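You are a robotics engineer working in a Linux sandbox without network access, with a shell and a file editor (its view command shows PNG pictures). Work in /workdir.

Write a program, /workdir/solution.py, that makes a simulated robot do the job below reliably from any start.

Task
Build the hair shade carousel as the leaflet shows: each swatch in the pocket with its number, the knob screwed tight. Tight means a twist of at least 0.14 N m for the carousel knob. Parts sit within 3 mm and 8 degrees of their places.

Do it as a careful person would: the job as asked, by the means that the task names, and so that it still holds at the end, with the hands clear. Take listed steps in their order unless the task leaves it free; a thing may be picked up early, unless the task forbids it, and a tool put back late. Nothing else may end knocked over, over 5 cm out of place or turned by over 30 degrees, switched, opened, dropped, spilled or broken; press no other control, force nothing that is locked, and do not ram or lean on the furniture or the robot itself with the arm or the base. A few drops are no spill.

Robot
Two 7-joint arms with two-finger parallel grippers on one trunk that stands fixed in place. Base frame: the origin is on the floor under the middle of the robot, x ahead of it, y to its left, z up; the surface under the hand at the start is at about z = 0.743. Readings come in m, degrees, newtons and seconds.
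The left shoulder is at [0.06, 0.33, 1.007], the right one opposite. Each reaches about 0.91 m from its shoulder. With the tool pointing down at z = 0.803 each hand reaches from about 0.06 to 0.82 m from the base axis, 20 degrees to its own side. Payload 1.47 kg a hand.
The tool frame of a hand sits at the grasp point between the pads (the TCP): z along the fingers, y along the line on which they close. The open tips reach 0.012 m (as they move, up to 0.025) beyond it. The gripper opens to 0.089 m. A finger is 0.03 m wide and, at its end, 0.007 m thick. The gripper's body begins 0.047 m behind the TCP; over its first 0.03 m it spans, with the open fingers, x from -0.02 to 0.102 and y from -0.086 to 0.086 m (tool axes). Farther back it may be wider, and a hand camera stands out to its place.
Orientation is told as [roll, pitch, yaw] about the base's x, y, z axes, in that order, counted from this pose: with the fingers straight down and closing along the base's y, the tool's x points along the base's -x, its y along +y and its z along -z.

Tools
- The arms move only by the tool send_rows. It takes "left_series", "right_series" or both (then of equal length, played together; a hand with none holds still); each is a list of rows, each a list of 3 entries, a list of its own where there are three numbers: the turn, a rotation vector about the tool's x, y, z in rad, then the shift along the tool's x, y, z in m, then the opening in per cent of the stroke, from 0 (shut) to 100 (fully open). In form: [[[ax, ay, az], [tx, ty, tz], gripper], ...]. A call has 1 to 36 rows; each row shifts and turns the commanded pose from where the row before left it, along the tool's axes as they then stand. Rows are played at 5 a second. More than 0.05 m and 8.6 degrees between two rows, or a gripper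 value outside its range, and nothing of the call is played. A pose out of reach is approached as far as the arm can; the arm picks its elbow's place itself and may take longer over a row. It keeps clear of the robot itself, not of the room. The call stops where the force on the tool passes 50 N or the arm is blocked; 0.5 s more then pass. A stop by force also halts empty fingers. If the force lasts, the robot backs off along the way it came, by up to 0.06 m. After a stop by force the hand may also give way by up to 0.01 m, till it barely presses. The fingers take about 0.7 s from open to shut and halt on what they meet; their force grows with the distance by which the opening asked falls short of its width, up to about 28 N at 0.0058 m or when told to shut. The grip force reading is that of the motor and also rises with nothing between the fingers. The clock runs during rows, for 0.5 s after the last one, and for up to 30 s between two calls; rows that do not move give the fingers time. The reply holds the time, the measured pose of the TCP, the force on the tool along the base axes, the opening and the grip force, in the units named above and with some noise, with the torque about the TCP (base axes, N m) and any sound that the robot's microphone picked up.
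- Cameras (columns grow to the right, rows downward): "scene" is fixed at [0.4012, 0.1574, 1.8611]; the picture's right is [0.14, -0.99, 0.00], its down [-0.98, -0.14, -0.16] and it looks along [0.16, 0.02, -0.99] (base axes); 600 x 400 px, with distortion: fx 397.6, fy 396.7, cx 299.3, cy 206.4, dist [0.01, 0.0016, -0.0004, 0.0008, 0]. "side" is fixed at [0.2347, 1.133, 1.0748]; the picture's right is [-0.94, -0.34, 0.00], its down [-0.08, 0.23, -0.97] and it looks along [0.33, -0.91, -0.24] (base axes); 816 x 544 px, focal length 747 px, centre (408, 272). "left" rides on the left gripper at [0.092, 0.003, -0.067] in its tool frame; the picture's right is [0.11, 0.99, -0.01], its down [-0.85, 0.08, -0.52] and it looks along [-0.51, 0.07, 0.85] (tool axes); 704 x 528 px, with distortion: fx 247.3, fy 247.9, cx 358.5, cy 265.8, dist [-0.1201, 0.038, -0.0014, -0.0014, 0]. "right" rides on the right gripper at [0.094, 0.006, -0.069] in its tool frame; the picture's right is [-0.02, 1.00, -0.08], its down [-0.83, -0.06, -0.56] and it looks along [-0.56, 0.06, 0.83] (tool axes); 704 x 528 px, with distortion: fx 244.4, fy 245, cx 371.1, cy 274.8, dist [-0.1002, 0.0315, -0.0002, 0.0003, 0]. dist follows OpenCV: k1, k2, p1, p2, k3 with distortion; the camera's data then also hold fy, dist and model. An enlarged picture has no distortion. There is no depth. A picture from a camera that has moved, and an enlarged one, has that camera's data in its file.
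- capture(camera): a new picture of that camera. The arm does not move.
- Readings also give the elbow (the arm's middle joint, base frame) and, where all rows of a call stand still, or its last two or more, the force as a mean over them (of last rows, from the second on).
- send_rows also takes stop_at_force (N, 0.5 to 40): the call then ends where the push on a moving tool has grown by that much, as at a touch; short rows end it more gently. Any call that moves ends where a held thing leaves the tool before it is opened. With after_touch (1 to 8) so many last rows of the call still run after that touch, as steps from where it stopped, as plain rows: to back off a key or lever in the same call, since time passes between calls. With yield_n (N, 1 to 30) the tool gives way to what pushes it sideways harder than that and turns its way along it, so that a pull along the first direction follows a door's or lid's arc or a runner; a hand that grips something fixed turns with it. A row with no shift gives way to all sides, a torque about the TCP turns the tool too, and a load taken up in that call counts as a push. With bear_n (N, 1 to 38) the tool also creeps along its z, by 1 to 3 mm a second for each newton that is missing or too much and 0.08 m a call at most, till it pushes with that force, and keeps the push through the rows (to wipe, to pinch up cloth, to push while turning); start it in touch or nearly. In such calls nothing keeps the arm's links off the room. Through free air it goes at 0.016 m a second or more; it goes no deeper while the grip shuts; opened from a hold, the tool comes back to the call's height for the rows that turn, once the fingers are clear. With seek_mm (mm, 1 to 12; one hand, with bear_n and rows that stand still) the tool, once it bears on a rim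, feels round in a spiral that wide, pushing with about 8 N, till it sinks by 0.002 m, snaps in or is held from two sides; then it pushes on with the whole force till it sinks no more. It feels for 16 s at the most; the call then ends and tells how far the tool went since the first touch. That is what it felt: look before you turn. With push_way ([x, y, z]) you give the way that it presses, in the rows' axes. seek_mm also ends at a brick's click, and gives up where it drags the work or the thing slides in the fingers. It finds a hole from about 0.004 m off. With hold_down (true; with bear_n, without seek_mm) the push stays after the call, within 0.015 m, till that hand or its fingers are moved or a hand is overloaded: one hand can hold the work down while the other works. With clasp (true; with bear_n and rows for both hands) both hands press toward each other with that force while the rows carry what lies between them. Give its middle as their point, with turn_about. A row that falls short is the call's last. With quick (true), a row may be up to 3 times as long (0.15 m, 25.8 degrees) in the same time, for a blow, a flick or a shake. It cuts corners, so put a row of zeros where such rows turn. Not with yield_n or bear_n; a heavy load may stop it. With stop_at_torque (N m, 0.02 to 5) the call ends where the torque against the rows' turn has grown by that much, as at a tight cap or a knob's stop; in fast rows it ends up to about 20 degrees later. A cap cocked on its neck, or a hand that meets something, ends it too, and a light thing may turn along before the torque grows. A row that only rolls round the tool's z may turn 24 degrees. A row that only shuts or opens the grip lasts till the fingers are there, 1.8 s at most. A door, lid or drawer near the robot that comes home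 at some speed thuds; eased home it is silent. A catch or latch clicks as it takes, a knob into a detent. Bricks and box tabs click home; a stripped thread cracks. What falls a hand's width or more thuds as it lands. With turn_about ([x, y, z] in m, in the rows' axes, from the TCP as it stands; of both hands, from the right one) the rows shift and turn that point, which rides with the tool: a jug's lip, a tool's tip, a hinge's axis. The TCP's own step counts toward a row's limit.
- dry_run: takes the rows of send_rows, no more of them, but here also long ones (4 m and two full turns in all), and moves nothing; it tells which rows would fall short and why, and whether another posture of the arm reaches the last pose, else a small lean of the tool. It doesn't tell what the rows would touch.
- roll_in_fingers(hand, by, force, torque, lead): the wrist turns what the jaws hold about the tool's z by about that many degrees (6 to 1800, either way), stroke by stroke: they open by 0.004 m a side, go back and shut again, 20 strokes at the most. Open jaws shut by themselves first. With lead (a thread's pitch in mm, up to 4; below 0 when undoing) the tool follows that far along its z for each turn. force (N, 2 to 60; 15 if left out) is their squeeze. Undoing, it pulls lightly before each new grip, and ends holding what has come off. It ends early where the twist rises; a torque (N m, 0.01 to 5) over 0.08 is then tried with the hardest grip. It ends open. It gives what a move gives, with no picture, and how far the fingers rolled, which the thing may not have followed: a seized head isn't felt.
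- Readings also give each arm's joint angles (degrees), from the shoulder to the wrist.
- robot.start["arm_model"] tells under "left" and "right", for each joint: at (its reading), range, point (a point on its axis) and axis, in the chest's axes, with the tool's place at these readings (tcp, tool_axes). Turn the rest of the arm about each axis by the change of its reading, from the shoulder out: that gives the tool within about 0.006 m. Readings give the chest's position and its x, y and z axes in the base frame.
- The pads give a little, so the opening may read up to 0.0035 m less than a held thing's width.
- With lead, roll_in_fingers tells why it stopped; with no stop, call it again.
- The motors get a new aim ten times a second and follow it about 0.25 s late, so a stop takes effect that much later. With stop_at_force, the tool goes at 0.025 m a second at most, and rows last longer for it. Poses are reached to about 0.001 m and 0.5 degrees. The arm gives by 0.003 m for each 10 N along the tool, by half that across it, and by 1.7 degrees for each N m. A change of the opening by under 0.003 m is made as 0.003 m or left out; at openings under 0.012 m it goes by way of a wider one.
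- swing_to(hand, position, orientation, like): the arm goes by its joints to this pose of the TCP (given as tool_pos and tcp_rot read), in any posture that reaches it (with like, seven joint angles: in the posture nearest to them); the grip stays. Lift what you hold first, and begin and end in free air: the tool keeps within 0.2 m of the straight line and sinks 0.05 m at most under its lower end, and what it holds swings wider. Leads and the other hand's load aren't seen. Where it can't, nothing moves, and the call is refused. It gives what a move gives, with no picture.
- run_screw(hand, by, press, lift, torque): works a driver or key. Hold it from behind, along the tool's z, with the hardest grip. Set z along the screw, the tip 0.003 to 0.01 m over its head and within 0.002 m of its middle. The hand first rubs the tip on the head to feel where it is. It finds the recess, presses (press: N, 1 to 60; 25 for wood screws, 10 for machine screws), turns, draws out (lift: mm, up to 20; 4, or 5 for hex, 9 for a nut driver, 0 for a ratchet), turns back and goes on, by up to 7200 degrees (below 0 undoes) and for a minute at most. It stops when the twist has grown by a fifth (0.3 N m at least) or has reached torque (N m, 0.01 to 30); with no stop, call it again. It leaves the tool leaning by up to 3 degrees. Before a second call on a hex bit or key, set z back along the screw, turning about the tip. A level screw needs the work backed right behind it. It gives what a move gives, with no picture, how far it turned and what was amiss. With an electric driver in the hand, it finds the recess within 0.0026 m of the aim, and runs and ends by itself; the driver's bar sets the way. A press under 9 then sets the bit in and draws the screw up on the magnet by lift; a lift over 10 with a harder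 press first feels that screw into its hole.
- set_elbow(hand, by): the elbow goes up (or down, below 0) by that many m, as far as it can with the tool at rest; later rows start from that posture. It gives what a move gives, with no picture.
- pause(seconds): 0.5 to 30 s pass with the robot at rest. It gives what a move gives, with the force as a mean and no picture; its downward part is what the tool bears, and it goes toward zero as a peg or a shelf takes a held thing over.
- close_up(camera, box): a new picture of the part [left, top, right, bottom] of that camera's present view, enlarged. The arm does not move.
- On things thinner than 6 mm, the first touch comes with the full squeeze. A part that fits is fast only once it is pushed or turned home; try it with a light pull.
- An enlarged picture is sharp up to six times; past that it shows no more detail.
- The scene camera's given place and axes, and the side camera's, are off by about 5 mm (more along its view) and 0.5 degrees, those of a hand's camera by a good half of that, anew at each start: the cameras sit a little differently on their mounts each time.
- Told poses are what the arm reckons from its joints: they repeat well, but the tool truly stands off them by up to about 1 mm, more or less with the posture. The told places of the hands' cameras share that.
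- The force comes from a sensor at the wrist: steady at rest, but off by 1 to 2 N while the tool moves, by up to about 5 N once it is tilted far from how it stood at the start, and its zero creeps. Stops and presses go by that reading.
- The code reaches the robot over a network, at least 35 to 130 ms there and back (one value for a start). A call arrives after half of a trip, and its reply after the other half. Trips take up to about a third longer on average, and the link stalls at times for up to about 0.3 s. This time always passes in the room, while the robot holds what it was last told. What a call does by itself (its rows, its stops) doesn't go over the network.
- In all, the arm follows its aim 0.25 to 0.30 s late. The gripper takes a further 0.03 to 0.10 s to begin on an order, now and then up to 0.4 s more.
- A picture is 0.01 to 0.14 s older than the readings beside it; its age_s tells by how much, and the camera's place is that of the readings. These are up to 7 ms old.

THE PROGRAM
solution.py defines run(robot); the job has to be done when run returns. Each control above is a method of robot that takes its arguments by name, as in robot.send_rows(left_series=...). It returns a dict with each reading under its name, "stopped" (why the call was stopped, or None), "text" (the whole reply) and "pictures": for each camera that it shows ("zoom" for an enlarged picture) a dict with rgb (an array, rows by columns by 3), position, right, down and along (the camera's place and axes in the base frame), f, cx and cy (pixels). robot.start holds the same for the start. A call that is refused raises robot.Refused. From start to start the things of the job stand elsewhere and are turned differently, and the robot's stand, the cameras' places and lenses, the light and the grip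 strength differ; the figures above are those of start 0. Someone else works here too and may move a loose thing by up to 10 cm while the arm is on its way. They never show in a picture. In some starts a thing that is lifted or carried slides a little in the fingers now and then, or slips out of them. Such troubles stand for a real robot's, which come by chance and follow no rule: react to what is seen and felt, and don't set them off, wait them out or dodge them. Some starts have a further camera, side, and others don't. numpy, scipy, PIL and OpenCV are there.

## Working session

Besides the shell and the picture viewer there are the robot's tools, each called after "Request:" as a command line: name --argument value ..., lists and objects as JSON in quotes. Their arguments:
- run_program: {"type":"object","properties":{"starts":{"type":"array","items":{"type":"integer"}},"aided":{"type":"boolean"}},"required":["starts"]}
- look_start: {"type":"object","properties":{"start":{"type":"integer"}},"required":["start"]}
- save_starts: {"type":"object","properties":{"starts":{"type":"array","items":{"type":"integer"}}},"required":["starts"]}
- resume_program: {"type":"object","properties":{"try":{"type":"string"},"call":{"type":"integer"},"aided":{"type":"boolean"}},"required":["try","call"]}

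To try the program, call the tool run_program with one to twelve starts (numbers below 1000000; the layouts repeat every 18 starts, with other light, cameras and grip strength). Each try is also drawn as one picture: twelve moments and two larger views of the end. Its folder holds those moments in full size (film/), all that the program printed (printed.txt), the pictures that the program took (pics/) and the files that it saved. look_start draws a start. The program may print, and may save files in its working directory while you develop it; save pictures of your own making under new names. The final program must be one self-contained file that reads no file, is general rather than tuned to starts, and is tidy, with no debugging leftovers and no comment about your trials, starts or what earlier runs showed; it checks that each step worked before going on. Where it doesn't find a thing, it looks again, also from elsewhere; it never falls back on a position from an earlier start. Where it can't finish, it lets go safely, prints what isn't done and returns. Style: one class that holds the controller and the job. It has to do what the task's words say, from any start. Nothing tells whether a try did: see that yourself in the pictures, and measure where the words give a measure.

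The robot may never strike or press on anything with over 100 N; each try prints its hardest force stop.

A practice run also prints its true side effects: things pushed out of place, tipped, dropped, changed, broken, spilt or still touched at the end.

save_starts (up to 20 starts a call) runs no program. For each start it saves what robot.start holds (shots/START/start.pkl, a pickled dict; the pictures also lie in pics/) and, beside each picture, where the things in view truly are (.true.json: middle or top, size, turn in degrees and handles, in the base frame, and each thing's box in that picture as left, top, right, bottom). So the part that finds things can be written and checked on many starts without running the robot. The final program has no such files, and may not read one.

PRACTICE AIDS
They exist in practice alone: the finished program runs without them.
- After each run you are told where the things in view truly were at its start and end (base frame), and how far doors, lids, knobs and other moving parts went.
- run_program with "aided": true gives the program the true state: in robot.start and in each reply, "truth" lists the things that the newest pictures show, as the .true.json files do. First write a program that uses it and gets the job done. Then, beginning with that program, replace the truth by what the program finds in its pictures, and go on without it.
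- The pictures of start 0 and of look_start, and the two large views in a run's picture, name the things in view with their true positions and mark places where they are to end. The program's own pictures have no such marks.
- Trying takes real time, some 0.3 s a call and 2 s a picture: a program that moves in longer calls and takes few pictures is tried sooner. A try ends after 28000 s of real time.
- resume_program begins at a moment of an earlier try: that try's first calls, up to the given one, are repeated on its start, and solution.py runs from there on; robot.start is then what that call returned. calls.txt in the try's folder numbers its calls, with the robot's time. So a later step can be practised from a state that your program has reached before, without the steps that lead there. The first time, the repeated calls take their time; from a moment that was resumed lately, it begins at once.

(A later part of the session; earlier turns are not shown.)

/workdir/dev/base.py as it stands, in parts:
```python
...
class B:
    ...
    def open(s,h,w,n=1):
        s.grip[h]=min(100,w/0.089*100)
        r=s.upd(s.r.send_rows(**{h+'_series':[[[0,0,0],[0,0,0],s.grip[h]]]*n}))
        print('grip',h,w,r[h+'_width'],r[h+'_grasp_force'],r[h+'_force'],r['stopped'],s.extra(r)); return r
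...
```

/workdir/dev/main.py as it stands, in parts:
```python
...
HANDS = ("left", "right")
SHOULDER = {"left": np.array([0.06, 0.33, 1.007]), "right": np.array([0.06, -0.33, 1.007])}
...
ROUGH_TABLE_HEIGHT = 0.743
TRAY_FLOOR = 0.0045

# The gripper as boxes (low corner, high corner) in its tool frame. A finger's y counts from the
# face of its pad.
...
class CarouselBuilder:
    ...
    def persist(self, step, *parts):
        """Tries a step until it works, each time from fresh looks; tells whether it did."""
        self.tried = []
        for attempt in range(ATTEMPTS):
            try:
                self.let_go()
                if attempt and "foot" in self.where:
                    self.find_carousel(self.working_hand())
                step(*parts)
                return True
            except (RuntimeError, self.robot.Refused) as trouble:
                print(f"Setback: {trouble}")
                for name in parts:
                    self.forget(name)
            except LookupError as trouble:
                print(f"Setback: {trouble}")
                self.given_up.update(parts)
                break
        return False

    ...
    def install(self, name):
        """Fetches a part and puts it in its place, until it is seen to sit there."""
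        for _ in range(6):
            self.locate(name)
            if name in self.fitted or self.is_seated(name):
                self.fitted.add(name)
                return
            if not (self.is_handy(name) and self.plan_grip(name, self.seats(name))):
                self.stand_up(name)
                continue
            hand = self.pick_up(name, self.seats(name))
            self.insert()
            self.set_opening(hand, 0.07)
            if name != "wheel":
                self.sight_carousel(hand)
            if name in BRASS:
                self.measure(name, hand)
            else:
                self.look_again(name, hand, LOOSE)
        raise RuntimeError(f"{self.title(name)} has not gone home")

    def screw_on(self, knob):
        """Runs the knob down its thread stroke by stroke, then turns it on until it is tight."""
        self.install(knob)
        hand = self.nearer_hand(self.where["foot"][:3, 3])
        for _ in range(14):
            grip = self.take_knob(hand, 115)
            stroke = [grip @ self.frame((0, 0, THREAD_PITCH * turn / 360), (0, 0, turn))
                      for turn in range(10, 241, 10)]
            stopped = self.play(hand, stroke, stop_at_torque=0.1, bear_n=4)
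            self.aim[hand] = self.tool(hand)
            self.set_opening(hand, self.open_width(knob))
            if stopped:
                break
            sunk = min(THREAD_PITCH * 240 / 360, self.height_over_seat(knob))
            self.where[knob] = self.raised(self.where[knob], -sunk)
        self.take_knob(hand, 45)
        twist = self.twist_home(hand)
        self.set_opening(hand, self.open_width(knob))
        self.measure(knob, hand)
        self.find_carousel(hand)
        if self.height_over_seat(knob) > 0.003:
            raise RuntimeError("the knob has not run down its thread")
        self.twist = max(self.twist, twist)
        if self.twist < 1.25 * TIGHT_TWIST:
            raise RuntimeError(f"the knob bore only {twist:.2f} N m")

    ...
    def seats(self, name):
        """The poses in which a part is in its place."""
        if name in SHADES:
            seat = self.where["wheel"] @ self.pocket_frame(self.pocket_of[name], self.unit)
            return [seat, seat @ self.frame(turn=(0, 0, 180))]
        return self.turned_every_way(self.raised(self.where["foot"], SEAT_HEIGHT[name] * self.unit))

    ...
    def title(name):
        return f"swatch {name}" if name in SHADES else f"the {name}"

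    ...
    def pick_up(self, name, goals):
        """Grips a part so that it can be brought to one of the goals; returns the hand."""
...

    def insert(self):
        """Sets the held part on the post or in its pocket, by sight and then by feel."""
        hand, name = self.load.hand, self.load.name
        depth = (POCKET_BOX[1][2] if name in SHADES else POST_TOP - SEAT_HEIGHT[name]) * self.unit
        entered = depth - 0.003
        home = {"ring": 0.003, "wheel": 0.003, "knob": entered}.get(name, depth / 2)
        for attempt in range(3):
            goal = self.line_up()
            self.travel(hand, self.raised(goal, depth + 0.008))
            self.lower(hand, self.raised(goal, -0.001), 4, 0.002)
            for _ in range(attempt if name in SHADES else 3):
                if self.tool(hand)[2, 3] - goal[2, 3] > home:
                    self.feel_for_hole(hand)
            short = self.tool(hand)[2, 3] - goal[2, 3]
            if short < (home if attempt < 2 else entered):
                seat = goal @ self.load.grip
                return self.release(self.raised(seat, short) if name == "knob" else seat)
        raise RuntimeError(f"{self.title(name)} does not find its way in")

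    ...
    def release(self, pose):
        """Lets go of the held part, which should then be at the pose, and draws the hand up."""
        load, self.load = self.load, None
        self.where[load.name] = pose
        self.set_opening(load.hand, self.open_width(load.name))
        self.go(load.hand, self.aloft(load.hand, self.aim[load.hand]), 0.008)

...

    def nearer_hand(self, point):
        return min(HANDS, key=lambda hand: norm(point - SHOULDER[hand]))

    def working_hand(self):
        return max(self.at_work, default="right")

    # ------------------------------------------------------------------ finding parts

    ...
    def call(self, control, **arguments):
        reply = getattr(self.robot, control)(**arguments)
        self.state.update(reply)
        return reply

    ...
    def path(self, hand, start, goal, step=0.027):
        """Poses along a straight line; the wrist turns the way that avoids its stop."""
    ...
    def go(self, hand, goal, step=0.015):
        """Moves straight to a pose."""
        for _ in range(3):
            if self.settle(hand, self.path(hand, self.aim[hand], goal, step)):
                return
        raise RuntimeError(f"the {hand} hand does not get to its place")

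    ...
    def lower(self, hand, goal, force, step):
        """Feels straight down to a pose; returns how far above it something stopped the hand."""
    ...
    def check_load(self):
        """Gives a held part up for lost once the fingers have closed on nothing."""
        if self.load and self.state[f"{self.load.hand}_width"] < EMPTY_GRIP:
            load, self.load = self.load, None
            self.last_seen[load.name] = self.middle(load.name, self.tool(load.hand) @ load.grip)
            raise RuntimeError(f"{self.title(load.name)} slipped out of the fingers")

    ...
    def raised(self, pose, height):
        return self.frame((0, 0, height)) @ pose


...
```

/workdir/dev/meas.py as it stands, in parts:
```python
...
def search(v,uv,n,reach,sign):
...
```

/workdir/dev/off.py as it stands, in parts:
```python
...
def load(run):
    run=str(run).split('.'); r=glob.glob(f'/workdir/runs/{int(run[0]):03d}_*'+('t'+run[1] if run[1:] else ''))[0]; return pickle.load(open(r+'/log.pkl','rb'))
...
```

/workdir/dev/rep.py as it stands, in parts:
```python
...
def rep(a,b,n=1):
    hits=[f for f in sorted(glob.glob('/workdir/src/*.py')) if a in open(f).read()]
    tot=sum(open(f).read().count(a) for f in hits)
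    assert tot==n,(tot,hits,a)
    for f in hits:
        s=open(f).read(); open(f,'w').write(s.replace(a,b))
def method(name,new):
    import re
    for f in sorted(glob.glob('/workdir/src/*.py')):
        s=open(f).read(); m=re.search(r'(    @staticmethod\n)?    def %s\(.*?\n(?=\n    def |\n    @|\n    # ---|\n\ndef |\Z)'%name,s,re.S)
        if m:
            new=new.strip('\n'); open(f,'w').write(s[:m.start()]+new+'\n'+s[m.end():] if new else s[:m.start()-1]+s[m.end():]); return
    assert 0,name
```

```bash
cd /workdir && cat src/6_measure.py src/7_shapes.py
```

```text
    # ------------------------------------------------------------------ pictures

    def picture(self, camera, point, radius):
        """An enlarged picture that takes in a ball round the point."""
        lens = self.lens[camera]
        pose = self.tool(camera) @ lens.pose if camera in HANDS else lens.pose
        x, y, depth = self.apply(inv(pose), point)
        ray = np.array([x, y]) / max(depth, 0.01)
        squeeze = 1 + lens.barrel * min(ray @ ray, 1.0)
        spread = radius / max(depth, 0.01) * np.sqrt(1 + ray @ ray) * squeeze
        half = lens.size / 2 * np.clip(2 * lens.f * spread / lens.size[1], 1 / 6, 1)
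        middle = np.clip(lens.centre + lens.f * ray * squeeze, half, lens.size - half)
        box = [int(round(value)) for value in (*middle - half, *middle + half)]
        reply = self.call("close_up", camera=camera, box=box)
        return self.view_of(camera, reply["pictures"]["zoom"])

    def view_of(self, camera, data):
        pose = np.eye(4)
        pose[:3] = np.stack([data[key] for key in ("right", "down", "along", "position")], 1)
        pose[:3, :3] = Rotation.from_matrix(pose[:3, :3]).as_matrix()
        image = cv2.GaussianBlur(data["rgb"].astype(np.float32), (0, 0), 0.8)
        gripper, held = [], {}
        if camera in HANDS:
            gripper = self.gripper_boxes(self.tool(camera), self.state[f"{camera}_width"])
        if self.load:
            held = {self.load.name: self.tool(self.load.hand) @ self.load.grip}
        return SimpleNamespace(
            camera=camera, pose=pose, f=data["f"], centre=np.array([data["cx"], data["cy"]]) - 0.5,
            size=np.array(image.shape[1::-1]), barrel=data.get("dist", [0])[0], image=image,
            brass=self.brassiness(image), paper=image.min(2), slopes={}, gripper=gripper, held=held)

    def eye(self, view):
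        """The camera's pose, with the measured error of its mount taken out."""
        return view.pose @ self.mount.get(view.camera, np.eye(4))

    def project(self, view, points, eye=None):
        seen = self.apply(inv(self.eye(view) if eye is None else eye), points)
        return view.centre + view.f * seen[..., :2] / np.maximum(seen[..., 2:], 1e-3)

    def pixel_size(self, view, point):
        return max(self.apply(inv(view.pose), point)[2], 0.02) / view.f

    @staticmethod
    def in_picture(view, pixels):
        return ((pixels > 3) & (pixels < view.size - 4)).all(-1)

    @staticmethod
    def sample(image, pixels):
        grid = pixels.reshape(-1, pixels.shape[-2], 2).astype(np.float32)
        values = [cv2.remap(image, grid[row:row + 30000], None, cv2.INTER_LINEAR,
                            borderMode=cv2.BORDER_REPLICATE) for row in range(0, len(grid), 30000)]
        return np.concatenate(values).reshape(pixels.shape[:-1] + image.shape[2:])

    @staticmethod
    def level_grid(x_range, y_range, height, spacing):
        x, y = np.meshgrid(np.arange(*x_range, spacing), np.arange(*y_range, spacing),
                           indexing="ij")
        return np.stack([x, y, np.full_like(x, height)], -1)

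    @staticmethod
    def peaks(scores, apart, count):
        """The indices of the highest local maxima, the best first."""
        found = np.argwhere((scores == ndimage.maximum_filter(scores, apart)) & (scores > 0))
        return [tuple(index) for index in found[np.argsort(-scores[tuple(found.T)])[:count]]]

    @staticmethod
    def brassiness(image):
        """How yellow each pixel is against the picture's prevailing grey."""
        red, green, blue = np.moveaxis(image / (np.median(image[::4, ::4], (0, 1)) + 1), -1, 0)
        yellow = np.minimum(red, green)
        return (250 * np.clip((yellow - blue) / (yellow + 0.15), 0.06, 0.3)).astype(np.float32)

    # ------------------------------------------------------------------ measuring

    def visible_edges(self, name, pose, view, alone=False):
        """The edge samples of a part that neither the gripper nor a known part hides."""
        eye = self.eye(view)[:3, 3]
        edges = self.edges(name, self.apply(inv(pose), eye) / self.unit)
        edges[:, :3] *= self.unit
        boxes = view.gripper + ([] if name in BRASS else self.part_boxes(name, pose))
        for other, place in {**self.where, **view.held}.items():
            if other != name and not alone and norm(place[:3, 3] - pose[:3, 3]) < 0.2:
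                boxes += self.part_boxes(other, place)
        return edges[~self.hidden(self.apply(pose, edges[:, :3]), eye, boxes)]

    def edge_pixels(self, view, edges):
        """Where edge samples lie in the picture, and the direction to their left."""
        pixels = self.project(view, edges[:, :3])
        along = self.project(view, edges[:, :3] + 1e-4 * edges[:, 3:6]) - pixels
        return pixels, along[:, ::-1] * (1, -1) / (norm(along, axis=1)[:, None] + 1e-12)

    @staticmethod
    def gradients(view, blur):
        """The directions in which brightness and brassiness rise, shortened where it is faint."""
        blur = max(round(2 * blur) / 2, 0.7)
        if blur not in view.slopes:
            slopes = [np.stack(np.gradient(cv2.GaussianBlur(image, (0, 0), blur))[::-1], -1)
                      for image in (view.image.mean(2), view.brass)]
            view.slopes[blur] = np.dstack([
                slope / (norm(slope, axis=2, keepdims=True) + np.float32(2 / blur))
                for slope in slopes])
        return view.slopes[blur]

    def match_outline(self, name, pose, view, slopes, shifts, anywhere=False):
        """How well the part's outline suits the picture at each of the shifts from a pose."""
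        edges = self.moved_edges(pose, self.visible_edges(name, pose, view, anywhere))
        edges = edges[::1 + len(edges) // 170]
        if len(edges) < 12:
            return np.zeros(shifts.shape[:-1])
        left, brass = self.edge_pixels(view, edges)[1], abs(edges[:, 6:]) == 2
        left = np.hstack([left * ~brass, left * brass])
        scores = []
        for row in shifts:
            pixels = self.project(view, row[:, None] + edges[:, :3])
            agree = (self.sample(slopes, pixels) * left).sum(-1) * self.in_picture(view, pixels)
            scores.append(np.where(edges[:, 6], agree * np.sign(edges[:, 6]), abs(agree)).mean(1))
        return np.array(scores)

    def nearest_edges(self, view, pixels, left, contrast, reach):
        """The offset from each pixel to the most likely edge across it, and whether it has one."""
        steps = np.arange(-reach - 2, reach + 2.01, 0.5)
        across = pixels[:, None] + steps[:, None] * left[:, None]
        along = left[:, None, ::-1] * (-1, 1)
        colour, brass = (sum(self.sample(image, across + side * along) for side in (-1.5, 0, 1.5))
                         for image in (view.image, view.brass))
        profile = np.where(abs(contrast)[:, None, None] == 2, brass[..., None], colour) / 3
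        change = profile[:, 2:] - profile[:, :-2]
        strength = norm(change, axis=2) * (change.sum(2) * contrast[:, None] >= 0)
        before, here, after = strength[:, :-2], strength[:, 1:-1], strength[:, 2:]
        steps = steps[2:-2]
        merit = ((here >= before) & (here > after)) * here ** 0.7
        merit = merit * np.exp(-0.75 * (steps / reach) ** 2)
        best = np.arange(len(pixels)), merit.argmax(1)
        bend = np.minimum(before[best] - 2 * here[best] + after[best], -1e-6)
        offset = steps[best[1]] + 0.25 * (before[best] - after[best]) / bend
        found = (here[best] > 2.5) & (merit[best] > 0)
        return np.where(found, offset, 0), found

    def fit(self, name, guess, views, slack, reach=0.003, anchor=None):
        """Fits a part's edges to pictures; returns its pose and the share of edges that agree.

        slack tells how far off the guess may be: three shifts and three turns in the anchor's
        frame. Seven further values free the parts' size and the camera's mount as well, and the
        fit then corrects these.
        """
        slack = np.r_[slack, np.zeros(13 - len(slack))]
        free = np.flatnonzero(slack)
        anchor = self.frame(self.middle(name, guess)) if anchor is None else anchor
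        camera = views[0].camera
        unit, mount = self.unit, self.mount.get(camera, np.eye(4))

        def unpack(values):
            values = values * slack
            pose = anchor @ self.frame(values[:3], values[3:6]) @ inv(anchor) @ guess
            return pose, unit * (1 + values[6]), mount @ self.frame(values[7:10], values[10:])

        def misses(values, matches):
            pose, size, seat = unpack(values)
            return np.concatenate([
                ((self.project(view, self.apply(pose, points * size), view.pose @ seat) - pixels)
                 * left).sum(1) for view, points, pixels, left in matches])

        values = np.zeros(13)
        pixel = min(self.pixel_size(view, anchor[:3, 3]) for view in views)
        finest = 2 + (0.0007 / pixel if name in BRASS else 0)
        for span in [*np.geomspace(finest + reach / pixel, finest, 6), finest]:
            pose = unpack(values)[0]
            matches, expected = [], 0
            for view in views:
                edges = self.visible_edges(name, pose, view)
                pixels, left = self.edge_pixels(view, self.moved_edges(pose, edges))
                shown = self.in_picture(view, pixels)
                if shown.any():
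                    offset, found = self.nearest_edges(view, pixels, left, edges[:, 6], span)
                    found &= shown
                    expected += shown.sum()
                    matches.append((view, edges[found, :3] / self.unit,
                                    (pixels + offset[:, None] * left)[found], left[found]))
            if sum(len(match[1]) for match in matches) < 15:
                return guess, 0.0
            miss = misses(values, matches)
            slope = np.stack([1e3 * (misses(values + 1e-3 * np.eye(13)[index], matches) - miss)
                              for index in free], 1)
            step = np.zeros(len(free))
            for _ in range(8):
                weight = (4 / finest / (1 + (3 * (miss + slope @ step) / span) ** 2)) ** 2
                step = -np.linalg.solve(slope.T * weight @ slope + np.eye(len(free)),
                                        slope.T * weight @ miss + values[free])
            values[free] += step
            if slack[6:].any():
                self.unit, self.mount[camera] = unpack(values)[1:]
        return unpack(values)[0], (abs(miss + slope @ step) < 0.75 * finest).sum() / expected

    def middle(self, name, pose):
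        """The point of a part that the cameras aim at."""
        height = {"foot": 12, "ring": 7, "wheel": 8, "knob": 12}.get(name, LABEL_CENTRE[2])
        return self.apply(pose, (0, 0, height * self.unit))

    # ------------------------------------------------------------------ reading numbers

    def number_templates(self):
        """The eight numbers as patterns of 27 x 19 samples, with zero mean and unit length."""
        patterns = []
        for shade in SHADES:
            sheet = np.ones((190, 270), np.float32)
            outlines = [np.round(points / 0.07 + (134.5, 94.5)).astype(np.int32)
                        for points in self.lettering(shade)]
            sheet = cv2.GaussianBlur(cv2.fillPoly(sheet, outlines, 0), (0, 0), 5)
            pattern = cv2.resize(sheet, (27, 19), interpolation=cv2.INTER_AREA).ravel()
            patterns.append((pattern - pattern.mean()) / norm(pattern - pattern.mean()))
        return np.array(patterns)

    def print_grid(self, size, play):
        """The samples of a number's pattern in its own frame, with so many more on every side."""
        x, y = np.meshgrid(np.arange(-13 - play, 14 + play), np.arange(-9 - play, 10 + play))
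        return np.stack([x, y, 0 * x], -1) * 0.7 * size * self.unit

    def read_print(self, view, grey, frames, size, play):
        """How like each number the print is in each frame, and where in the frame it fits best."""
        grid = self.print_grid(size, play)
        patches = self.sample(grey, self.project(view, [self.apply(at, grid) for at in frames]))
        patches = ndimage.gaussian_filter(patches, (0, 0.6, 0.6))
        windows = sliding_window_view(patches, (19, 27), (1, 2)).reshape(len(frames), -1, 19 * 27)
        spread = (windows.std(2, keepdims=True) + 0.5) * np.sqrt(19 * 27)
        likeness = windows @ self.templates.T / spread
        row, column = np.divmod(likeness.argmax(1), 2 * play + 1)
        return likeness.max(1), grid[row + 9, column + 13]

    def read_wheel(self, pose, view):
        """How like each number the print beside each pocket is, be it dark or light."""
        frames = [pose @ self.frame(turn=(0, 0, 45 * index))
                  @ self.frame(np.array([85.4, 0, DISC_TOP]) * self.unit, (0, 0, 90))
                  for index in range(8)]
        grey = view.image.mean(2)
        return np.maximum(*(self.read_print(view, ink * grey, frames, 1.46, 2)[0]
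                            for ink in (1, -1)))

    def is_shown(self, name, pose, view, agreement):
        """Whether a fit is to be believed; a swatch also has to show its own number."""
        if name not in SHADES:
            return agreement > (0.6 if name == "wheel" else 0.7)
        likeness = self.read_print(view, view.paper, [self.label_frame(pose, view)], 1, 1)[0][0]
        return SHADES[likeness.argmax()] == name and likeness.max() + agreement / 2 > 1.08

    def label_frame(self, pose, view):
        """The frame of that label of a swatch which faces the camera."""
        side = 0 if (self.eye(view) - pose)[:3, 3] @ pose[:3, 0] > 0 else 180
        return (pose @ self.frame(turn=(0, 0, side))
                @ self.print_frame(np.array(LABEL_CENTRE) * self.unit))

    def match_label(self, shade, guess, view, span):
        """Shifts a swatch's guessed pose across the line of sight to where its number shows."""
        label, eye = self.label_frame(guess, view), self.eye(view)[:3, 3]
        expected = label[:3, 3] - eye
        facing = -label[:3, 2] @ expected / norm(expected)
        if facing < 0.12:
            return guess, 0.0
        play = int(span / (0.7 * self.unit * max(facing, 0.4)))
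        grid = self.apply(label, self.print_grid(1, play))
        patch = cv2.GaussianBlur(self.sample(view.paper, self.project(view, grid)), (0, 0), 0.6)
        template = self.templates[SHADES.index(shade)].reshape(19, 27)
        likeness = cv2.matchTemplate(patch, template, cv2.TM_CCOEFF_NORMED)
        row, column = np.unravel_index(likeness.argmax(), likeness.shape)
        seen = grid[row + 9, column + 13] - eye
        return self.frame(seen * norm(expected) / norm(seen) - expected) @ guess, likeness.max()

    def spot_labels(self, view, point, attitudes):
        """Looks for labels level with a point; returns a likely pose for each missing swatch."""
        eye = self.eye(view)[:3, 3]
        grid = self.level_grid(*(point[:2, None] + (-0.22, 0.22)), point[2], 0.7 * self.unit)
        pixels = self.project(view, grid)
        ink = cv2.morphologyEx(self.sample(view.paper, pixels), cv2.MORPH_BLACKHAT, np.ones((7, 7)))
        ink = cv2.GaussianBlur(ink ** 2 * self.in_picture(view, pixels), (0, 0), 7.5)
        label = self.print_frame(np.array(LABEL_CENTRE) * self.unit)
        prints = np.array(attitudes) @ self.print_frame((0, 0, 0))
        found = {}
        for index in self.peaks(ink, 9, 70):
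            way = (eye - grid[index]) / norm(eye - grid[index])
            frames = self.frame(grid[index]) @ prints[prints[:, :3, 2] @ way > 0.2]
            if not len(frames):
                continue
            likeness, shifts = self.read_print(view, view.paper, frames, 1, 6)
            best = np.unravel_index(likeness.argmax(), likeness.shape)
            shade = SHADES[best[1]]
            if shade not in self.where and likeness[best] > found.get(shade, (0.58,))[0]:
                found[shade] = (likeness[best],
                                frames[best[0]] @ self.frame(shifts[best]) @ inv(label))
        return {shade: pose for shade, (_, pose) in found.items()}

    # ------------------------------------------------------------------ shapes
    # An edge sample is a row of point, tangent and contrast: 1 where the picture is brighter on
    # the tangent's left, 2 where it is more brassy there, below 0 for the reverse and 0 where it
    # may be either.

    def edges(self, name, eye):
        """The edges that a part shows to an eye, both in the part's own frame."""
        if name in SHADES:
            side = self.frame(turn=(0, 0, 0 if eye[0] > 0 else 180))
            label = side @ self.print_frame(LABEL_CENTRE)
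            wide, high = LABEL_HALF_SIZE
            border = np.array([(-wide, -high), (wide, -high), (wide, high), (-wide, high)])
            found = [self.moved_edges(label, self.loop(points, 1.0))
                     for points in self.lettering(name) + [border]]
            found += [self.box_outline(box, eye, 0) for box in SWATCH_BOXES[:2]]
        elif name == "wheel":
            found = [self.round_outline("hub", eye, -1), self.arc(BORE_RADIUS, 34, 24, -1)]
            border = self.line((72.14, -1.96, DISC_TOP), (96.62, -2.67, DISC_TOP), 6, -1)
            sector = np.vstack([
                self.arc(96.62, DISC_TOP, 10, -1, 19), self.arc(72.14, DISC_TOP, 8, 1, 19),
                self.moved_edges(self.frame(turn=(0, 0, 22.5)), border * (1, 1, 1, 1, 1, 1, -1)),
                self.moved_edges(self.frame(turn=(0, 0, -22.5)), border * (1, -1, 1, 1, -1, 1, 1))])
            for index in range(8):
                pocket = self.pocket_frame(index, 1)
                outline = self.box_outline(POCKET_BOX, self.apply(inv(pocket), eye), -1)
                found += [self.moved_edges(self.frame(turn=(0, 0, 45 * index)), sector),
                          self.moved_edges(pocket, outline)]
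        elif name == "foot":
            found = [self.arc(*PROFILES["foot"][1], 90, 0), self.flanks(5.96, 36, 66, eye, 0),
                     self.flanks(4.09, 69, 79, eye, 0), self.arc(2.9, POST_TOP, 10, 0)]
        else:
            found = [self.round_outline(name, eye, 2)]
            radius, top = PROFILES[name][-1]
            if eye[2] > top:
                found.append(self.arc(BORE_RADIUS if name == "ring" else radius, top, 36, 0))
            elif eye[2] < 0:
                found.append(self.arc(BORE_RADIUS if name == "ring" else 4.2, 0, 36, 0))
        return np.vstack(found)

    def round_outline(self, profile, eye, contrast):
        """The silhouette of a convex turned shape."""
        corners = np.array(PROFILES[profile], float)
        closed = np.vstack([(0, corners[0, 1]), corners, (0, corners[-1, 1])])
        steps = np.diff(closed, axis=0)
        widest = corners[corners[:, 0] == corners[:, 0].max()]
        found = [self.flanks(widest[0, 0], widest[0, 1], widest[-1, 1], eye, contrast)]
        for (radius, height), before, after in zip(corners, steps, steps[1:]):
            circle = self.arc(radius, height, int(40 + radius), contrast)
            out = circle[:, :2] @ eye[:2] / radius - radius
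            below, above = (step[1] * out - step[0] * (eye[2] - height) > 0
                            for step in (before, after))
            circle[below, 6] *= -1
            found.append(circle[below != above])
        return np.vstack(found)

    def flanks(self, radius, low, high, eye, contrast):
        """The two straight sides of a cylinder's silhouette."""
        distance = norm(eye[:2])
        if distance < radius + 0.15 * abs(eye[2]):
            return np.empty((0, 7))
        count = int(np.clip((high - low) * distance / norm(eye) / 1.5, 2, 8))
        found = []
        for side in (1, -1):
            angle = np.arctan2(eye[1], eye[0]) + side * np.arccos(radius / distance)
            x, y = radius * np.cos(angle), radius * np.sin(angle)
            found.append(self.line((x, y, low), (x, y, high), count, side * contrast))
        return np.vstack(found)

    def box_outline(self, box, eye, contrast):
        """The silhouette of a box."""
        (x0, y0, low), (x1, y1, high) = box
        corners = [(x0, y0), (x1, y0), (x1, y1), (x0, y1)]
        shown = [eye[1] < y0, eye[0] > x1, eye[1] > y1, eye[0] < x0]
        found = []
        for side, (start, end) in enumerate(zip(corners, corners[1:] + corners[:1])):
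            sign = contrast if shown[side] else -contrast
            count = 7 if side % 2 else 4
            if shown[side] != (eye[2] < low):
                found.append(self.line((*start, low), (*end, low), count, sign))
            if shown[side] != (eye[2] > high):
                found.append(self.line((*start, high), (*end, high), count, -sign))
            if shown[side] != shown[side - 1] and norm(eye[:2]) > 0.4 * abs(eye[2]):
                found.append(self.line((*start, low), (*start, high), 4, -sign))
        return np.vstack(found)

    @staticmethod
    def lettering(shade):
        """The outlines of a number, about the middle of its label."""
        size, baseline = TYPESETTING.get(shade, USUAL_TYPESETTING)
        advances = [3.565 if character == "." else 7.13 for character in shade]
        left = -0.235 - size * sum(advances) / 2
        outlines = []
        for character, advance in zip(shade, advances):
            for contour in GLYPHS[character].split("|"):
                points = np.array([pair.split(",") for pair in contour.split()], float) / 10
                outlines.append(0.995 * ((points - (0, 0.3)) * size + (left, baseline)))
            left += advance * size
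        return outlines

    def print_frame(self, centre):
        """The frame of upright print that faces along x: x to its right and y up."""
        return self.frame(centre, (0, 0, 90)) @ self.frame(turn=(90, 0, 0))

    def pocket_frame(self, index, unit):
        """Where a seated swatch stands, in the wheel's frame."""
        place = np.array([POCKET_RADIUS, 0, DISC_TOP]) * unit
        return self.frame(turn=(0, 0, 45 * index)) @ self.frame(place)

    def part_boxes(self, name, pose):
        """A part as boxes: (pose, low corner, high corner)."""
        if name in SHADES:
            return [(pose, *np.array(box) * self.unit) for box in SWATCH_BOXES]
        boxes = []
        for profile in ROUND_PARTS[name]:
            corners = np.array(PROFILES[profile]) * self.unit
            radius = corners[:, 0].max()
            heights = corners[corners[:, 0] > 0.7 * radius, 1]
            long, short = 0.96 * radius, 0.26 * radius
            boxes += [(pose @ self.frame(turn=(0, 0, turn)), np.array([-long, -short, heights[0]]),
                       np.array([long, short, heights[-1]])) for turn in range(0, 180, 30)]
        if name == "wheel":
            boxes += [(pose @ self.pocket_frame(index, self.unit),
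                       *np.array(POCKET_BOX) * self.unit) for index in range(8)]
        return boxes

    def gripper_boxes(self, tool, width):
        """The gripper as boxes; its fingers draw back as they open."""
        boxes = [(tool, *np.array(box)) for box in BODY_BOXES]
        for turn in (0, 180):
            finger = (tool @ self.frame(turn=(0, 0, turn))
                      @ self.frame((0, width / 2, self.tip_length(width) - 0.025)))
            boxes += [(finger, *np.array(box)) for box in FINGER_BOXES]
        return boxes

    @staticmethod
    def tip_length(width):
        """How far the fingertips reach beyond the TCP at an opening."""
        return np.sqrt(0.055 ** 2 - ((width - 0.018) / 2) ** 2) - 0.030

    def box_points(self, boxes, spacing=np.inf):
        """Points that fill the boxes; by default only their corners."""
        points = [np.empty((0, 3))]
        for pose, low, high in boxes:
            axes = [np.linspace(a, b, 2 + int((b - a) / spacing)) for a, b in zip(low, high)]
            points.append(self.apply(pose, np.stack(np.meshgrid(*axes), -1).reshape(-1, 3)))
        return np.vstack(points)

    def hidden(self, points, eye, boxes):
        """Which of the points one of the boxes hides from the eye."""
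        covered = np.zeros(len(points), bool)
        skin = 0.002 / norm(eye - points, axis=1)
        for pose, low, high in boxes:
            start = self.apply(inv(pose), points)
            way = self.apply(inv(pose), eye) - start + 1e-12
            ends = np.stack([(low + 0.0002 - start) / way, (high - 0.0002 - start) / way])
            enters, leaves = ends.min(0).max(1), ends.max(0).min(1)
            covered |= (leaves > np.maximum(enters, skin)) & (leaves < 1)
        return covered

    # ------------------------------------------------------------------ geometry

    @staticmethod
    def line(start, end, count, contrast):
        start, way = np.array(start, float), np.subtract(end, start)
        points = start + np.linspace(0.14, 0.86, count)[:, None] * way
        return np.hstack([points, np.tile([*way / norm(way), contrast], (count, 1))])

    @staticmethod
    def arc(radius, height, count, contrast, half_angle=180):
        angle = np.radians(half_angle) * ((2 * np.arange(count) + 1) / count - 1)
        cos, sin, one = np.cos(angle), np.sin(angle), np.ones(count)
        return np.stack([radius * cos, radius * sin, height * one, -sin, cos, 0 * one,
                         contrast * one], 1)

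    @staticmethod
    def loop(corners, spacing):
        """Edge samples round a flat outline that is brighter on its left, without its corners."""
        closed = np.vstack([corners, corners[:1]])
        run = np.r_[0, np.cumsum(norm(np.diff(closed, axis=0), axis=1))]
        stations = np.arange(spacing / 2, run[-1], spacing)
        before, points, after = (
            np.stack([np.interp((stations + shift) % run[-1], run, axis) for axis in closed.T], 1)
            for shift in (-0.4, 0, 0.4))
        chord = norm(after - before, axis=1)[:, None]
        samples = np.hstack([points, 0 * chord, (after - before) / chord, 0 * chord, chord / chord])
        return samples[chord[:, 0] > 0.76]

    def moved_edges(self, pose, edges):
        return np.hstack([self.apply(pose, edges[:, :3]), edges[:, 3:6] @ pose[:3, :3].T,
                          edges[:, 6:]])

    @staticmethod
    def frame(shift=(0, 0, 0), turn=(0, 0, 0)):
        pose = np.eye(4)
        pose[:3, :3] = cv2.Rodrigues(np.radians(np.array(turn, float)))[0]
        pose[:3, 3] = shift
        return pose

    @staticmethod
    def apply(pose, points):
        return np.asarray(points) @ pose[:3, :3].T + pose[:3, 3]

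    @staticmethod
    def turn_of(pose):
        return Rotation.from_matrix(pose[:3, :3]).as_rotvec(degrees=True)

    @staticmethod
    def turn_between(first, second):
        """The shortest turn that takes one direction to another."""
        axis = np.cross(first, second)
        return axis / (norm(axis) + 1e-12) * np.degrees(np.arctan2(norm(axis), first @ second))

    @staticmethod
    def tilt_of(pose):
        return np.degrees(np.arccos(np.clip(pose[2, 2], -1, 1)))

    @staticmethod
    def bearing(vector):
        return np.degrees(np.arctan2(vector[1], vector[0]))

    def raised(self, pose, height):
        return self.frame((0, 0, height)) @ pose


def run(robot):
    CarouselBuilder(robot).build()
```

```bash
cd /workdir && cat dev/mk.sh dev/dbg.py dev/res.py dev/x_drop2.py dev/s.sh dev/q.sh dev/p.sh; ls; ls runs 2>/dev/null | tail -20
```

```text
cd /workdir; cat src/*.py > dev/main.py; if [ "$1" = final ]; then cp dev/main.py solution.py; else cat dev/main.py dev/dbg.py $1 > solution.py; fi; python3 -c "import ast;ast.parse(open('solution.py').read())"; awk 'length>100{print FILENAME": "FNR" too long"}' src/*.py; wc -l dev/main.py


# ---- development harness (not part of the program)
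import pickle as _pk, traceback as _tb, time as _tm
np.set_printoptions(precision=1,suppress=True,linewidth=200)
_NM=dict(zip('black brown purple red orange gold beige cream'.split(),SHADES))
class Dbg(CarouselBuilder):
    def __init__(s,robot):
        s.log=[]; s.T={}; s.n=0; s.fits=[]; s.take(robot.start); s.snaps={}; s.bad=0
        for c in('scene','left','right'):
            if c not in robot.start['pictures']: robot.start['pictures'][c]=robot.capture(camera=c)['pictures'][c]; s.n+=1
        super().__init__(robot)
    def snap(s): return _pk.dumps({k:v for k,v in s.__dict__.items() if k not in('robot','state','templates','lens','scene','log','fits','snaps','last','T','n','bad')})
    def let_go(s):
        s.snaps[s.n]=s.snap()
        if len(s.log)>_LIM: raise SystemError('picture limit')
        super().let_go()
    def take(s,r):
        for t in r.get('truth') or []:
            n=t['name'].split(); s.T[_NM.get(n[0]) or n[1]]=t
    def call(s,control,**a):
        s.n+=1; r=super().call(control,**a); s.take(r); s.last=r; _CALLS.append((s.n,control,{k:(len(v) if 'series' in k else v) for k,v in a.items()},{k:v for k,v in r.items() if k not in('pictures','text')}))
        for k in r:
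            if 'out of reach' in k or 'sound' in k or 'hear' in k: print('  !!',s.n,k,r[k])
        if r['stopped'] and 'as was asked' not in r['stopped']: print('  stop',s.n,r['stopped'][:90])
        return r
    def picture(s,camera,point,radius):
        v=super().picture(camera,point,radius); v.id=len(s.log); p=dict(s.last['pictures']['zoom']); p['rgb']=cv2.imencode('.jpg',p['rgb'],[1,97,cv2.IMWRITE_JPEG_SAMPLING_FACTOR,cv2.IMWRITE_JPEG_SAMPLING_FACTOR_444])[1]
        s.log.append(dict(cam=camera,pic=p,n=s.n,truth=s.last.get('truth'),st={k:x for k,x in s.state.items() if k not in('pictures','truth','text','arm_model')},
            me=s.snap(),by=[f.name for f in _tb.extract_stack() if f.name not in('views','picture')][-1]))
        if len(s.log)>_LIM+10: raise SystemError('picture limit')
        return v
    def vs(s,name,pose):
        t=s.T.get(name); o=f"{pose[:3,3]*1000} tilt {np.degrees(np.arccos(np.clip(pose[2,2],-1,1))):.1f}"
        if t:
            h={'foot':40.3,'ring':5.15,'wheel':17,'knob':11}.get(name,41); o+=f" ERR {(s.apply(pose,(0,0,h*s.unit))-t['centre'])*1000} ttilt {t['tilt']}"
        return o
    def fit(s,name,guess,views,*a,**k):
        p,q=super().fit(name,guess,views,*a,**k); s.fits.append((name,[v.id for v in views],guess,p,q))
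        if _tb.extract_stack()[-2].name!='best_fit': print(f"  fit {name} v{[v.id for v in views]} {s.log[views[0].id]['by']} q{q:.2f}",s.vs(name,p))
        else: s.fits.pop()
        return p,q
    def best_fit(s,name,point,views,fallen):
        r=super().best_fit(name,point,views,fallen); s.fits.append((name,[v.id for v in views],r[0],r[0],r[1]))
        print(f"  fit {name} v{[v.id for v in views]} best{int(fallen)} q{r[1]:.2f}",s.vs(name,r[0])); return r
    def sight_load(s):
        g=s.load.grip; super().sight_load(); h=s.load.grip; n=s.load.name
        d=(s.middle(n,h)-s.middle(n,g))*1000; t=s.turn_of(h@inv(g))
        if norm(d)>2.5: print('  SLID',n,d,t)
    def play(s,hand,poses,**o):
        if s.load and _DROP.get(s.load.name) and len(poses)>12 and not o:
            k=int(_DROP[s.load.name].pop(0)*(len(poses)-3)); super().play(hand,poses[:k]); print('  FORCED DROP',s.load.name,s.aim[hand][:3,3]*1000)
            s.opening[hand]=.06; super().play(hand,[s.aim[hand]]*5); s.opening[hand]=0; super().play(hand,[s.aim[hand]]*6); return 'the held thing left the tool'
        return super().play(hand,poses,**o)
    def calibrate(s,hand):
        super().calibrate(hand); print('  cal',hand,round(s.unit*1000,4),s.T.get('wheel',{}).get('size'),s.mount[hand][:3,3]*1000,s.turn_of(s.mount[hand]).round(2).tolist(),[int(s.pocket_of[k]) for k in SHADES])
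    def persist(s,step,*a):
        if not(a and (a[0] in s.fitted or step.__name__=='locate' and a[0] in s.where)): print('STEP',step.__name__,*a,'call',s.n,'t',s.state['time'],'cpu',round(_tm.process_time()))
        return super().persist(step,*a)
    def lower(s,hand,*a):
        r=super().lower(hand,*a); print(f"  lower {s.n} left {r*1000:.1f} F",s.state[hand+'_force'],'w',s.state[hand+'_width']); return r
    def plan_grip(s,name,*a):
        r=super().plan_grip(name,*a)
        if r and _tb.extract_stack()[-2].name=='pick_up': sp,t=s.attitude(r[0],r[1]); print('  plan',name,r[0],'spin',round(sp),'lean',round(norm(t)),(inv(s.where[name])@r[1])[:3,3]*1000)
        return r
    def twist_home(s,hand,*a):
        n=s.n; r=super().twist_home(hand,*a); print('  twist',r,'steps',s.n-n,s.state[hand+'_grasp_force']); return r
    def scan(s,name,guess,view,span,*a):
        r=super().scan(name,guess,view,span,*a)
        return r
def run(robot):
    b=Dbg(robot)
    try: _go(b)
    except SystemError as e: print('ABORT',e)
    except Exception: print('CRASH',_tb.format_exc()[-900:])
    _pk.dump(_CALLS,open('calls.pkl','wb'))
    _pk.dump(b.snaps,open('snaps.pkl','wb'))
    _pk.dump((b.log,b.fits),open('log.pkl','wb'))
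    print('\n'*3000)
_LIM=190; _CALLS=[]; _DROP={}
def _go(b): b.build()
# res.py RUN.START [SNAP 'code'] : build solution.py that goes on from a saved controller state
import sys,pickle,base64,zlib,os
r,s=sys.argv[1].split('.'); d=f'/workdir/runs/{int(r):03d}_start{s}'
S=pickle.load(open(d+'/snaps.pkl','rb')); C=pickle.load(open(d+'/calls.pkl','rb'))
if len(sys.argv)<3: print(list(S)); sys.exit()
n=int(sys.argv[2]); code=sys.argv[3].replace('\n','\n    ')
open('/tmp/extra.py','w').write(f'''
def _rest(b):
    for _ in range(3):
        for step, shade in product((b.locate, b.install), SHADES):
            if shade not in b.given_up: b.persist(step, shade)
        b.persist(b.inspect)
        if b.fitted >= set(SHADES): break
    b.persist(b.clear_hands); print('is built' if b.fitted >= set(SHADES) else 'Not done',b.fitted)
def _go(b):
    import base64,zlib
    global _LIM
    b.__dict__.update(_pk.loads(zlib.decompress(base64.b64decode({base64.b64encode(zlib.compress(S[n]))!r}))))
    b.clear_hands(); b.scene=b.picture('scene',np.array([.56,.15,b.table]),0.7)
    {code}
''')
os.system('sh /workdir/dev/mk.sh /tmp/extra.py')
print('resume at call',max(c[0] for c in C if c[0]<=n and c[1]!='close_up'))
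def _go(b):
    global _LIM
    _LIM=170
    g=np.random.default_rng(int(abs(b.lens['scene'].pose[0,3])*1e6))
    for n in ['foot','ring','wheel','knob']: _DROP[str(n)]=[round(g.uniform(.15,1),2)]
    print(_DROP)
    steps = [(b.size_up, "wheel"), (b.set_out, "foot"), (b.install, "ring"), (b.install, "wheel"), (b.install, "knob")]
    print('is built' if all(b.persist(*s) for s in steps) else 'Not done')
    b.persist(b.clear_hands)
# s.sh RUN : setbacks of every start of a run
for d in /workdir/runs/$(printf %03d $1)_*; do echo "== $d pics $(ls $d/pics/*.png 2>/dev/null | wc -l)"; grep -E 'STEP|Setback|Not done|is built|ABORT|CRASH|Error|!!|left the tool' $d/printed.txt | awk '/^STEP/{s=$0;next}{if(s){print s;s=""};print}' | cut -c1-${2:-130} | uniq -c | sed 's/^ *1 //'; done
# q.sh RUN START : short story of a run
grep -E 'STEP|Setback|Not done|is built|ABORT|CRASH|Error|!!|FORCED|plan |best|look_again' /workdir/runs/$(printf %03d $1)_start$2/printed.txt | sed -E 's/ v\[([0-9]+)[^]]*\]/ v\1/; s/ +/ /g; s/Setback/SB/; s/ t [0-9.]+ cpu.*//; s/is not where it was expected/NOTTHERE/; s/out of reach, approached as far as the arm can//' | awk '/^STEP/{if(f)printf "%s",b; b="";f=0} /SB|ABORT|CRASH|Not done/{f=1} {b=b $0 "\n"} END{if(f)printf "%s",b}' | cut -c1-${3:-110}
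grep -v '^$' /workdir/runs/$(printf %03d $1)_start$2/printed.txt | cut -c1-${3:-150}
dev
pics
runs
shots
solution.py
src
start0
v
021_start21
021_start23
022_start18
022_start20
022_start23
022_start24
023_start24
024_start24
025_start20
026_start25
026_start26
026_start27
026_start28
026_start29
026_start30
027_start27
028_start27
029_start27
030_start27
031_start27
```

```bash
cd /workdir && tail -30 solution.py | cut -c1-200; sh dev/p.sh 31 27 | head -50; cat runs/031_start27/calls.txt | tail -40 | cut -c1-150
```

```text
    _pk.dump(_CALLS,open('calls.pkl','wb'))
    _pk.dump(b.snaps,open('snaps.pkl','wb'))
    _pk.dump((b.log,b.fits),open('log.pkl','wb'))
    print('\n'*3000)
_LIM=190; _CALLS=[]; _DROP={}
def _go(b): b.build()

def _rest(b):
    for _ in range(3):
        for step, shade in product((b.locate, b.install), SHADES):
            if shade not in b.given_up: b.persist(step, shade)
        b.persist(b.inspect)
        if b.fitted >= set(SHADES): break
    b.persist(b.clear_hands); print('is built' if b.fitted >= set(SHADES) else 'Not done',b.fitted)
def _go(b):
    import base64,zlib
    global _LIM
    b.__dict__.update(_pk.loads(zlib.decompress(base64.b64decode(b'eJxrYJm6m40BDGqnaPQwJ2bmTgExWHJS00qm9IjlleYWVOrFJ+cXperlluaUZCYWFSVWTunhiS9KTc7PKy4pKk0umTJ5Sg8rWOWUHva8FIiSyVO8GVqnODMmTWmfEjRFw5vRm
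    b.clear_hands(); b.scene=b.picture('scene',np.array([.56,.15,b.table]),0.7)
    def show(tag):
        m=b.last.get('left_mean force')
        b.call('close_up',camera='left',box=[0,0,704,528])
        T={t['name']:t for t in b.last.get('truth') or []}
        print(tag,b.state['left_tool_pos'][2],m,b.state['left_width'],[(T[k]['tilt'],T[k]['foot_top_z']) for k in('shade wheel','carousel tray') if k in T])
        return m
    h=b.pick_up('wheel',b.seats('wheel')); g=b.aim[h]; show('grip')
    b.play(h,b.path(h,g,b.raised(g,.013),.003)+[b.raised(g,.013)]*3); show('up')
    for i in range(30):
        b.call('pause',seconds=30)
        if i%2 and show(30*i+30)[2]>-5: break
  plan wheel left spin 0 lean 0 [-0.  0. 37.]
  lower 8 left 0.0 F [0.0, 0.4, -0.5] w 0.0699
  fit wheel v[1] look_again q0.86 [717.2 488.4 740. ] tilt 0.1 ERR [0.2 0.4 0.2] ttilt 0
  lower 13 left 0.0 F [-0.1, 0.4, -0.6] w 0.0481
grip 0.7773 [-0.15, 0.53, -0.57] 0.0369 [(0, [0.74, 0.776]), (0, [0.735, 0.747])]
up 0.7907 [0.18, 0.26, -7.25] 0.0369 [(4, [0.742, 0.8]), (4, [0.735, 0.769])]
60 0.7904 [0.19, 0.38, -7.36] 0.0369 [(3, [0.744, 0.798]), (4, [0.735, 0.767])]
120 0.7903 [0.67, 0.27, -7.01] 0.0369 [(3, [0.745, 0.796]), (3, [0.735, 0.765])]
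180 0.7903 [0.46, 0.79, -7.03] 0.0369 [(3, [0.745, 0.796]), (3, [0.735, 0.763])]
240 0.7903 [0.24, 0.7, -6.94] 0.0369 [(3, [0.746, 0.795]), (3, [0.735, 0.762])]
300 0.7903 [0.1, 0.56, -6.96] 0.0369 [(2, [0.747, 0.794]), (2, [0.735, 0.76])]
360 0.7903 [0.42, 0.59, -6.84] 0.0369 [(2, [0.748, 0.793]), (2, [0.735, 0.759])]
420 0.7905 [0.59, 0.92, -7.09] 0.0369 [(2, [0.748, 0.793]), (2, [0.735, 0.757])]
480 0.7917 [0.88, 0.67, -5.26] 0.0369 [(1, [0.751, 0.793]), (0, [0.735, 0.747])]
540 0.7917 [1.12, 0.9, -3.65] 0.0369 [(1, [0.751, 0.793]), (0, [0.735, 0.747])]
171 435.4 s send_rows
172 440.8 s send_rows
173 443.5 s send_rows
174 444.9 s send_rows
175 445.0 s close_up
176 446.7 s send_rows
177 448.1 s send_rows
178 451.4 s send_rows
179 453.0 s send_rows
180 454.1 s send_rows
181 454.2 s close_up
182 456.4 s send_rows
183 456.6 s close_up
184 487.2 s pause
185 517.8 s pause
186 517.9 s close_up
187 548.5 s pause
188 579.1 s pause
189 579.2 s close_up
190 609.8 s pause
191 640.4 s pause
192 640.5 s close_up
193 671.1 s pause
194 701.8 s pause
195 701.9 s close_up
196 732.5 s pause
197 763.1 s pause
198 763.2 s close_up
199 793.8 s pause
200 824.4 s pause
201 824.5 s close_up
202 855.1 s pause
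203 885.7 s pause
204 885.8 s close_up
205 916.5 s pause
206 947.1 s pause
207 947.2 s close_up
208 977.8 s pause
209 1008.4 s pause
210 1008.5 s close_up
```

```bash
cd /workdir && cat > /tmp/w.py <<'E'
import pickle,glob,numpy as np
for d in sorted(glob.glob('runs/01[89]_*'))+sorted(glob.glob('runs/026_*')):
    try: C=pickle.load(open(d+'/calls.pkl','rb'))
    except Exception as e: print(d,'x'); continue
    # find wheel grip: width approx .034 with grasp force high
    txt=open(d+'/printed.txt').read()
    import re
    m=re.search(r'STEP install wheel call (\d+)',txt)
    if not m: continue
    n0=int(m.group(1)); u=re.search(r'cal \w+ ([\d.]+)',txt).group(1)
    out=[]
    for n,c,a,r in C:
        if n>n0 and c=='send_rows':
            h='left' if 'left_series' in a else 'right'
            if r[h+'_grasp_force']>10 and .025<r[h+'_width']<.04:
                out.append((r.get(h+'_mean force',[0,0,None])[2]))
                if len(out)>4: break
    print(d,u,h,out)
E
python3 /tmp/w.py
```

```text
runs/018_start1 0.9326 left [0.35, 0.32, -2.07, -1.96, None]
runs/018_start4 1.0143 left [0.06, 0.26, -2.64, -2.74, -2.7]
runs/019_start10 0.9272 left [0.12, 0.01, -2.07, -2.0, None]
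runs/019_start11 0.9782 left [-0.26, -0.15, -2.19, -2.45, None]
runs/019_start12 1.0556 left [-0.41, -0.06, -0.07, -0.38, -3.28]
runs/019_start13 1.0647 left [0.13, 0.39, -2.97, -3.05, None]
runs/019_start14 1.0244 left [0.02, 0.03, -2.9, -2.95, None]
runs/019_start15 0.9801 left [0.47, 0.51, -2.16, -1.96, None]
runs/019_start16 0.9968 left [0.6, 0.62, -1.76, -1.68, None]
runs/019_start17 1.0597 left [0.56, 0.51, -2.27, -2.15, None]
runs/019_start7 1.0573 left [0.42, 0.62, -2.5, -2.61, None]
runs/019_start8 0.965 left [0.36, 0.38, -2.19, -2.13, None]
runs/026_start27 1.0652 left [-0.22, -0.25, None, -0.32, -0.13]
runs/026_start29 0.9803 left [0.03, -1.38, None, 0.18, 0.22]
```

```bash
cd /workdir && cat dev/rep.py && cat > /tmp/e.py <<'E'
import sys; sys.path.insert(0,'dev'); from rep import *
rep('''TRAY_FLOOR = 0.0045
''','''TRAY_FLOOR = 0.0045
WHEEL_WEIGHT = 2.6                      # newtons, where a model unit is a millimetre
''')
rep('''            hand = self.pick_up(name, self.seats(name))
            self.insert()
''','''            hand = self.pick_up(name, self.seats(name))
            if name == "wheel":
                self.free_from_tray()
            self.insert()
''')
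rep('''    def insert(self):
''','''    def free_from_tray(self):
        """Weighs the wheel just above its tray; a tray that clings to it is let slide off."""
        hand, name = self.load.hand, self.load.name
        rest, unladen = self.aim[hand], self.state[f"{hand}_mean force"][2]
        heaviest = WHEEL_WEIGHT * (self.unit / 0.001) ** 3 + 1.6
        self.go(hand, self.raised(rest, 0.013), 0.003)
        for _ in range(60):
            if unladen - self.state[f"{hand}_mean force"][2] < heaviest:
                return
            self.call("pause", seconds=30)
            self.check_load()
        self.lower(hand, rest, 9, 0.002)
        self.release(rest @ self.load.grip)
        raise RuntimeError(f"{self.title(name)} is stuck in its tray")

    def insert(self):
''')
rep('''        return min(HANDS, key=lambda hand: norm(point - SHOULDER[hand]))
''','''        """The hand to look at a point with: the nearer one, unless only the other is calibrated."""
        return min(HANDS, key=lambda hand: norm(point - SHOULDER[hand]) - 0.2 * (hand in self.mount))
''')
E
python3 /tmp/e.py; sh dev/mk.sh
```

```text
import glob
def rep(a,b,n=1):
    hits=[f for f in sorted(glob.glob('/workdir/src/*.py')) if a in open(f).read()]
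    tot=sum(open(f).read().count(a) for f in hits)
    assert tot==n,(tot,hits,a)
    for f in hits:
        s=open(f).read(); open(f,'w').write(s.replace(a,b))
def method(name,new):
    import re
    for f in sorted(glob.glob('/workdir/src/*.py')):
        s=open(f).read(); m=re.search(r'(    @staticmethod\n)?    def %s\(.*?\n(?=\n    def |\n    @|\n    # ---|\n\ndef |\Z)'%name,s,re.S)
        if m:
            new=new.strip('\n'); open(f,'w').write(s[:m.start()]+new+'\n'+s[m.end():] if new else s[:m.start()-1]+s[m.end():]); return
    assert 0,name
src/2_handle.py: 312 too long
1701 dev/main.py
```

```bash
cd /workdir && cat > /tmp/e.py <<'E'
import sys; sys.path.insert(0,'dev'); from rep import *
method('nearer_hand','''
    def nearer_hand(self, point):
        """The hand nearer to a point; one with a calibrated camera comes first, if near enough."""
        distance = {hand: norm(point - SHOULDER[hand]) for hand in HANDS}
        calibrated = [hand for hand in self.mount if distance[hand] < 0.75]
        return min(calibrated or HANDS, key=distance.get)
''')
rep('''        raise RuntimeError(f"{self.title(name)} is stuck in its tray")''','''        raise TimeoutError(f"{self.title(name)} is stuck in its tray")''')
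rep('''            except LookupError as trouble:''','''            except (LookupError, TimeoutError) as trouble:''')
E
python3 /tmp/e.py; sh dev/mk.sh; python3 dev/res.py 26.27 166 "b.persist(b.install,'wheel'); b.persist(b.screw_on,'knob'); b.persist(b.clear_hands); print('is built',b.fitted,b.twist)"
```

```text
1703 dev/main.py
1703 dev/main.py
resume at call 165
```

Request:
resume_program --try "026_start27" --call 165 --aided true

```text
start 27: the program ran to its end; ended at 1304 s after 152 calls; force stops 0; side effects: none; picture: runs/032_start27/film.png
truly, at the start (base frame, m): carousel foot middle [0.7, 0.193, 0.778], turned -160.0 degrees; bearing ring middle [0.567, 0.515, 0.745], turned 125.0 degrees; shade wheel middle [0.717, 0.488, 0.758], turned 131.0 degrees; black hair swatch middle [0.688, -0.236, 0.783], turned 82.0 degrees; brown hair swatch middle [0.627, -0.173, 0.783], turned 82.0 degrees; purple hair swatch middle [0.749, -0.18, 0.783], turned -99.0 degrees; red hair swatch middle [0.749, -0.298, 0.783], turned 82.0 degrees; orange hair swatch middle [0.527, -0.211, 0.783], turned 76.0 degrees; gold hair swatch middle [0.571, -0.085, 0.783], turned -100.0 degrees; beige hair swatch middle [0.676, -0.134, 0.783], turned 68.0 degrees; cream hair swatch middle [0.605, -0.303, 0.783], turned 68.0 degrees; carousel knob middle [0.611, 0.405, 0.751], turned -68.0 degrees; swatch tray middle [0.66, -0.205, 0.744], turned -98.0 degrees
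truly, at the end (base frame, m): carousel foot middle [0.409, 0.12, 0.778], turned -154.0 degrees; bearing ring middle [0.41, 0.12, 0.766], turned 66.0 degrees; shade wheel middle [0.409, 0.121, 0.789], turned 89.0 degrees; black hair swatch middle [0.688, -0.236, 0.783], turned 82.0 degrees; brown hair swatch middle [0.627, -0.173, 0.783], turned 82.0 degrees; purple hair swatch middle [0.749, -0.18, 0.783], turned -99.0 degrees; red hair swatch middle [0.749, -0.298, 0.783], turned 82.0 degrees; orange hair swatch middle [0.527, -0.211, 0.783], turned 76.0 degrees; gold hair swatch middle [0.571, -0.085, 0.783], turned -100.0 degrees; beige hair swatch middle [0.676, -0.134, 0.783], turned 68.0 degrees; cream hair swatch middle [0.605, -0.303, 0.783], turned 68.0 degrees; carousel knob middle [0.409, 0.12, 0.82], turned 109.0 degrees
```

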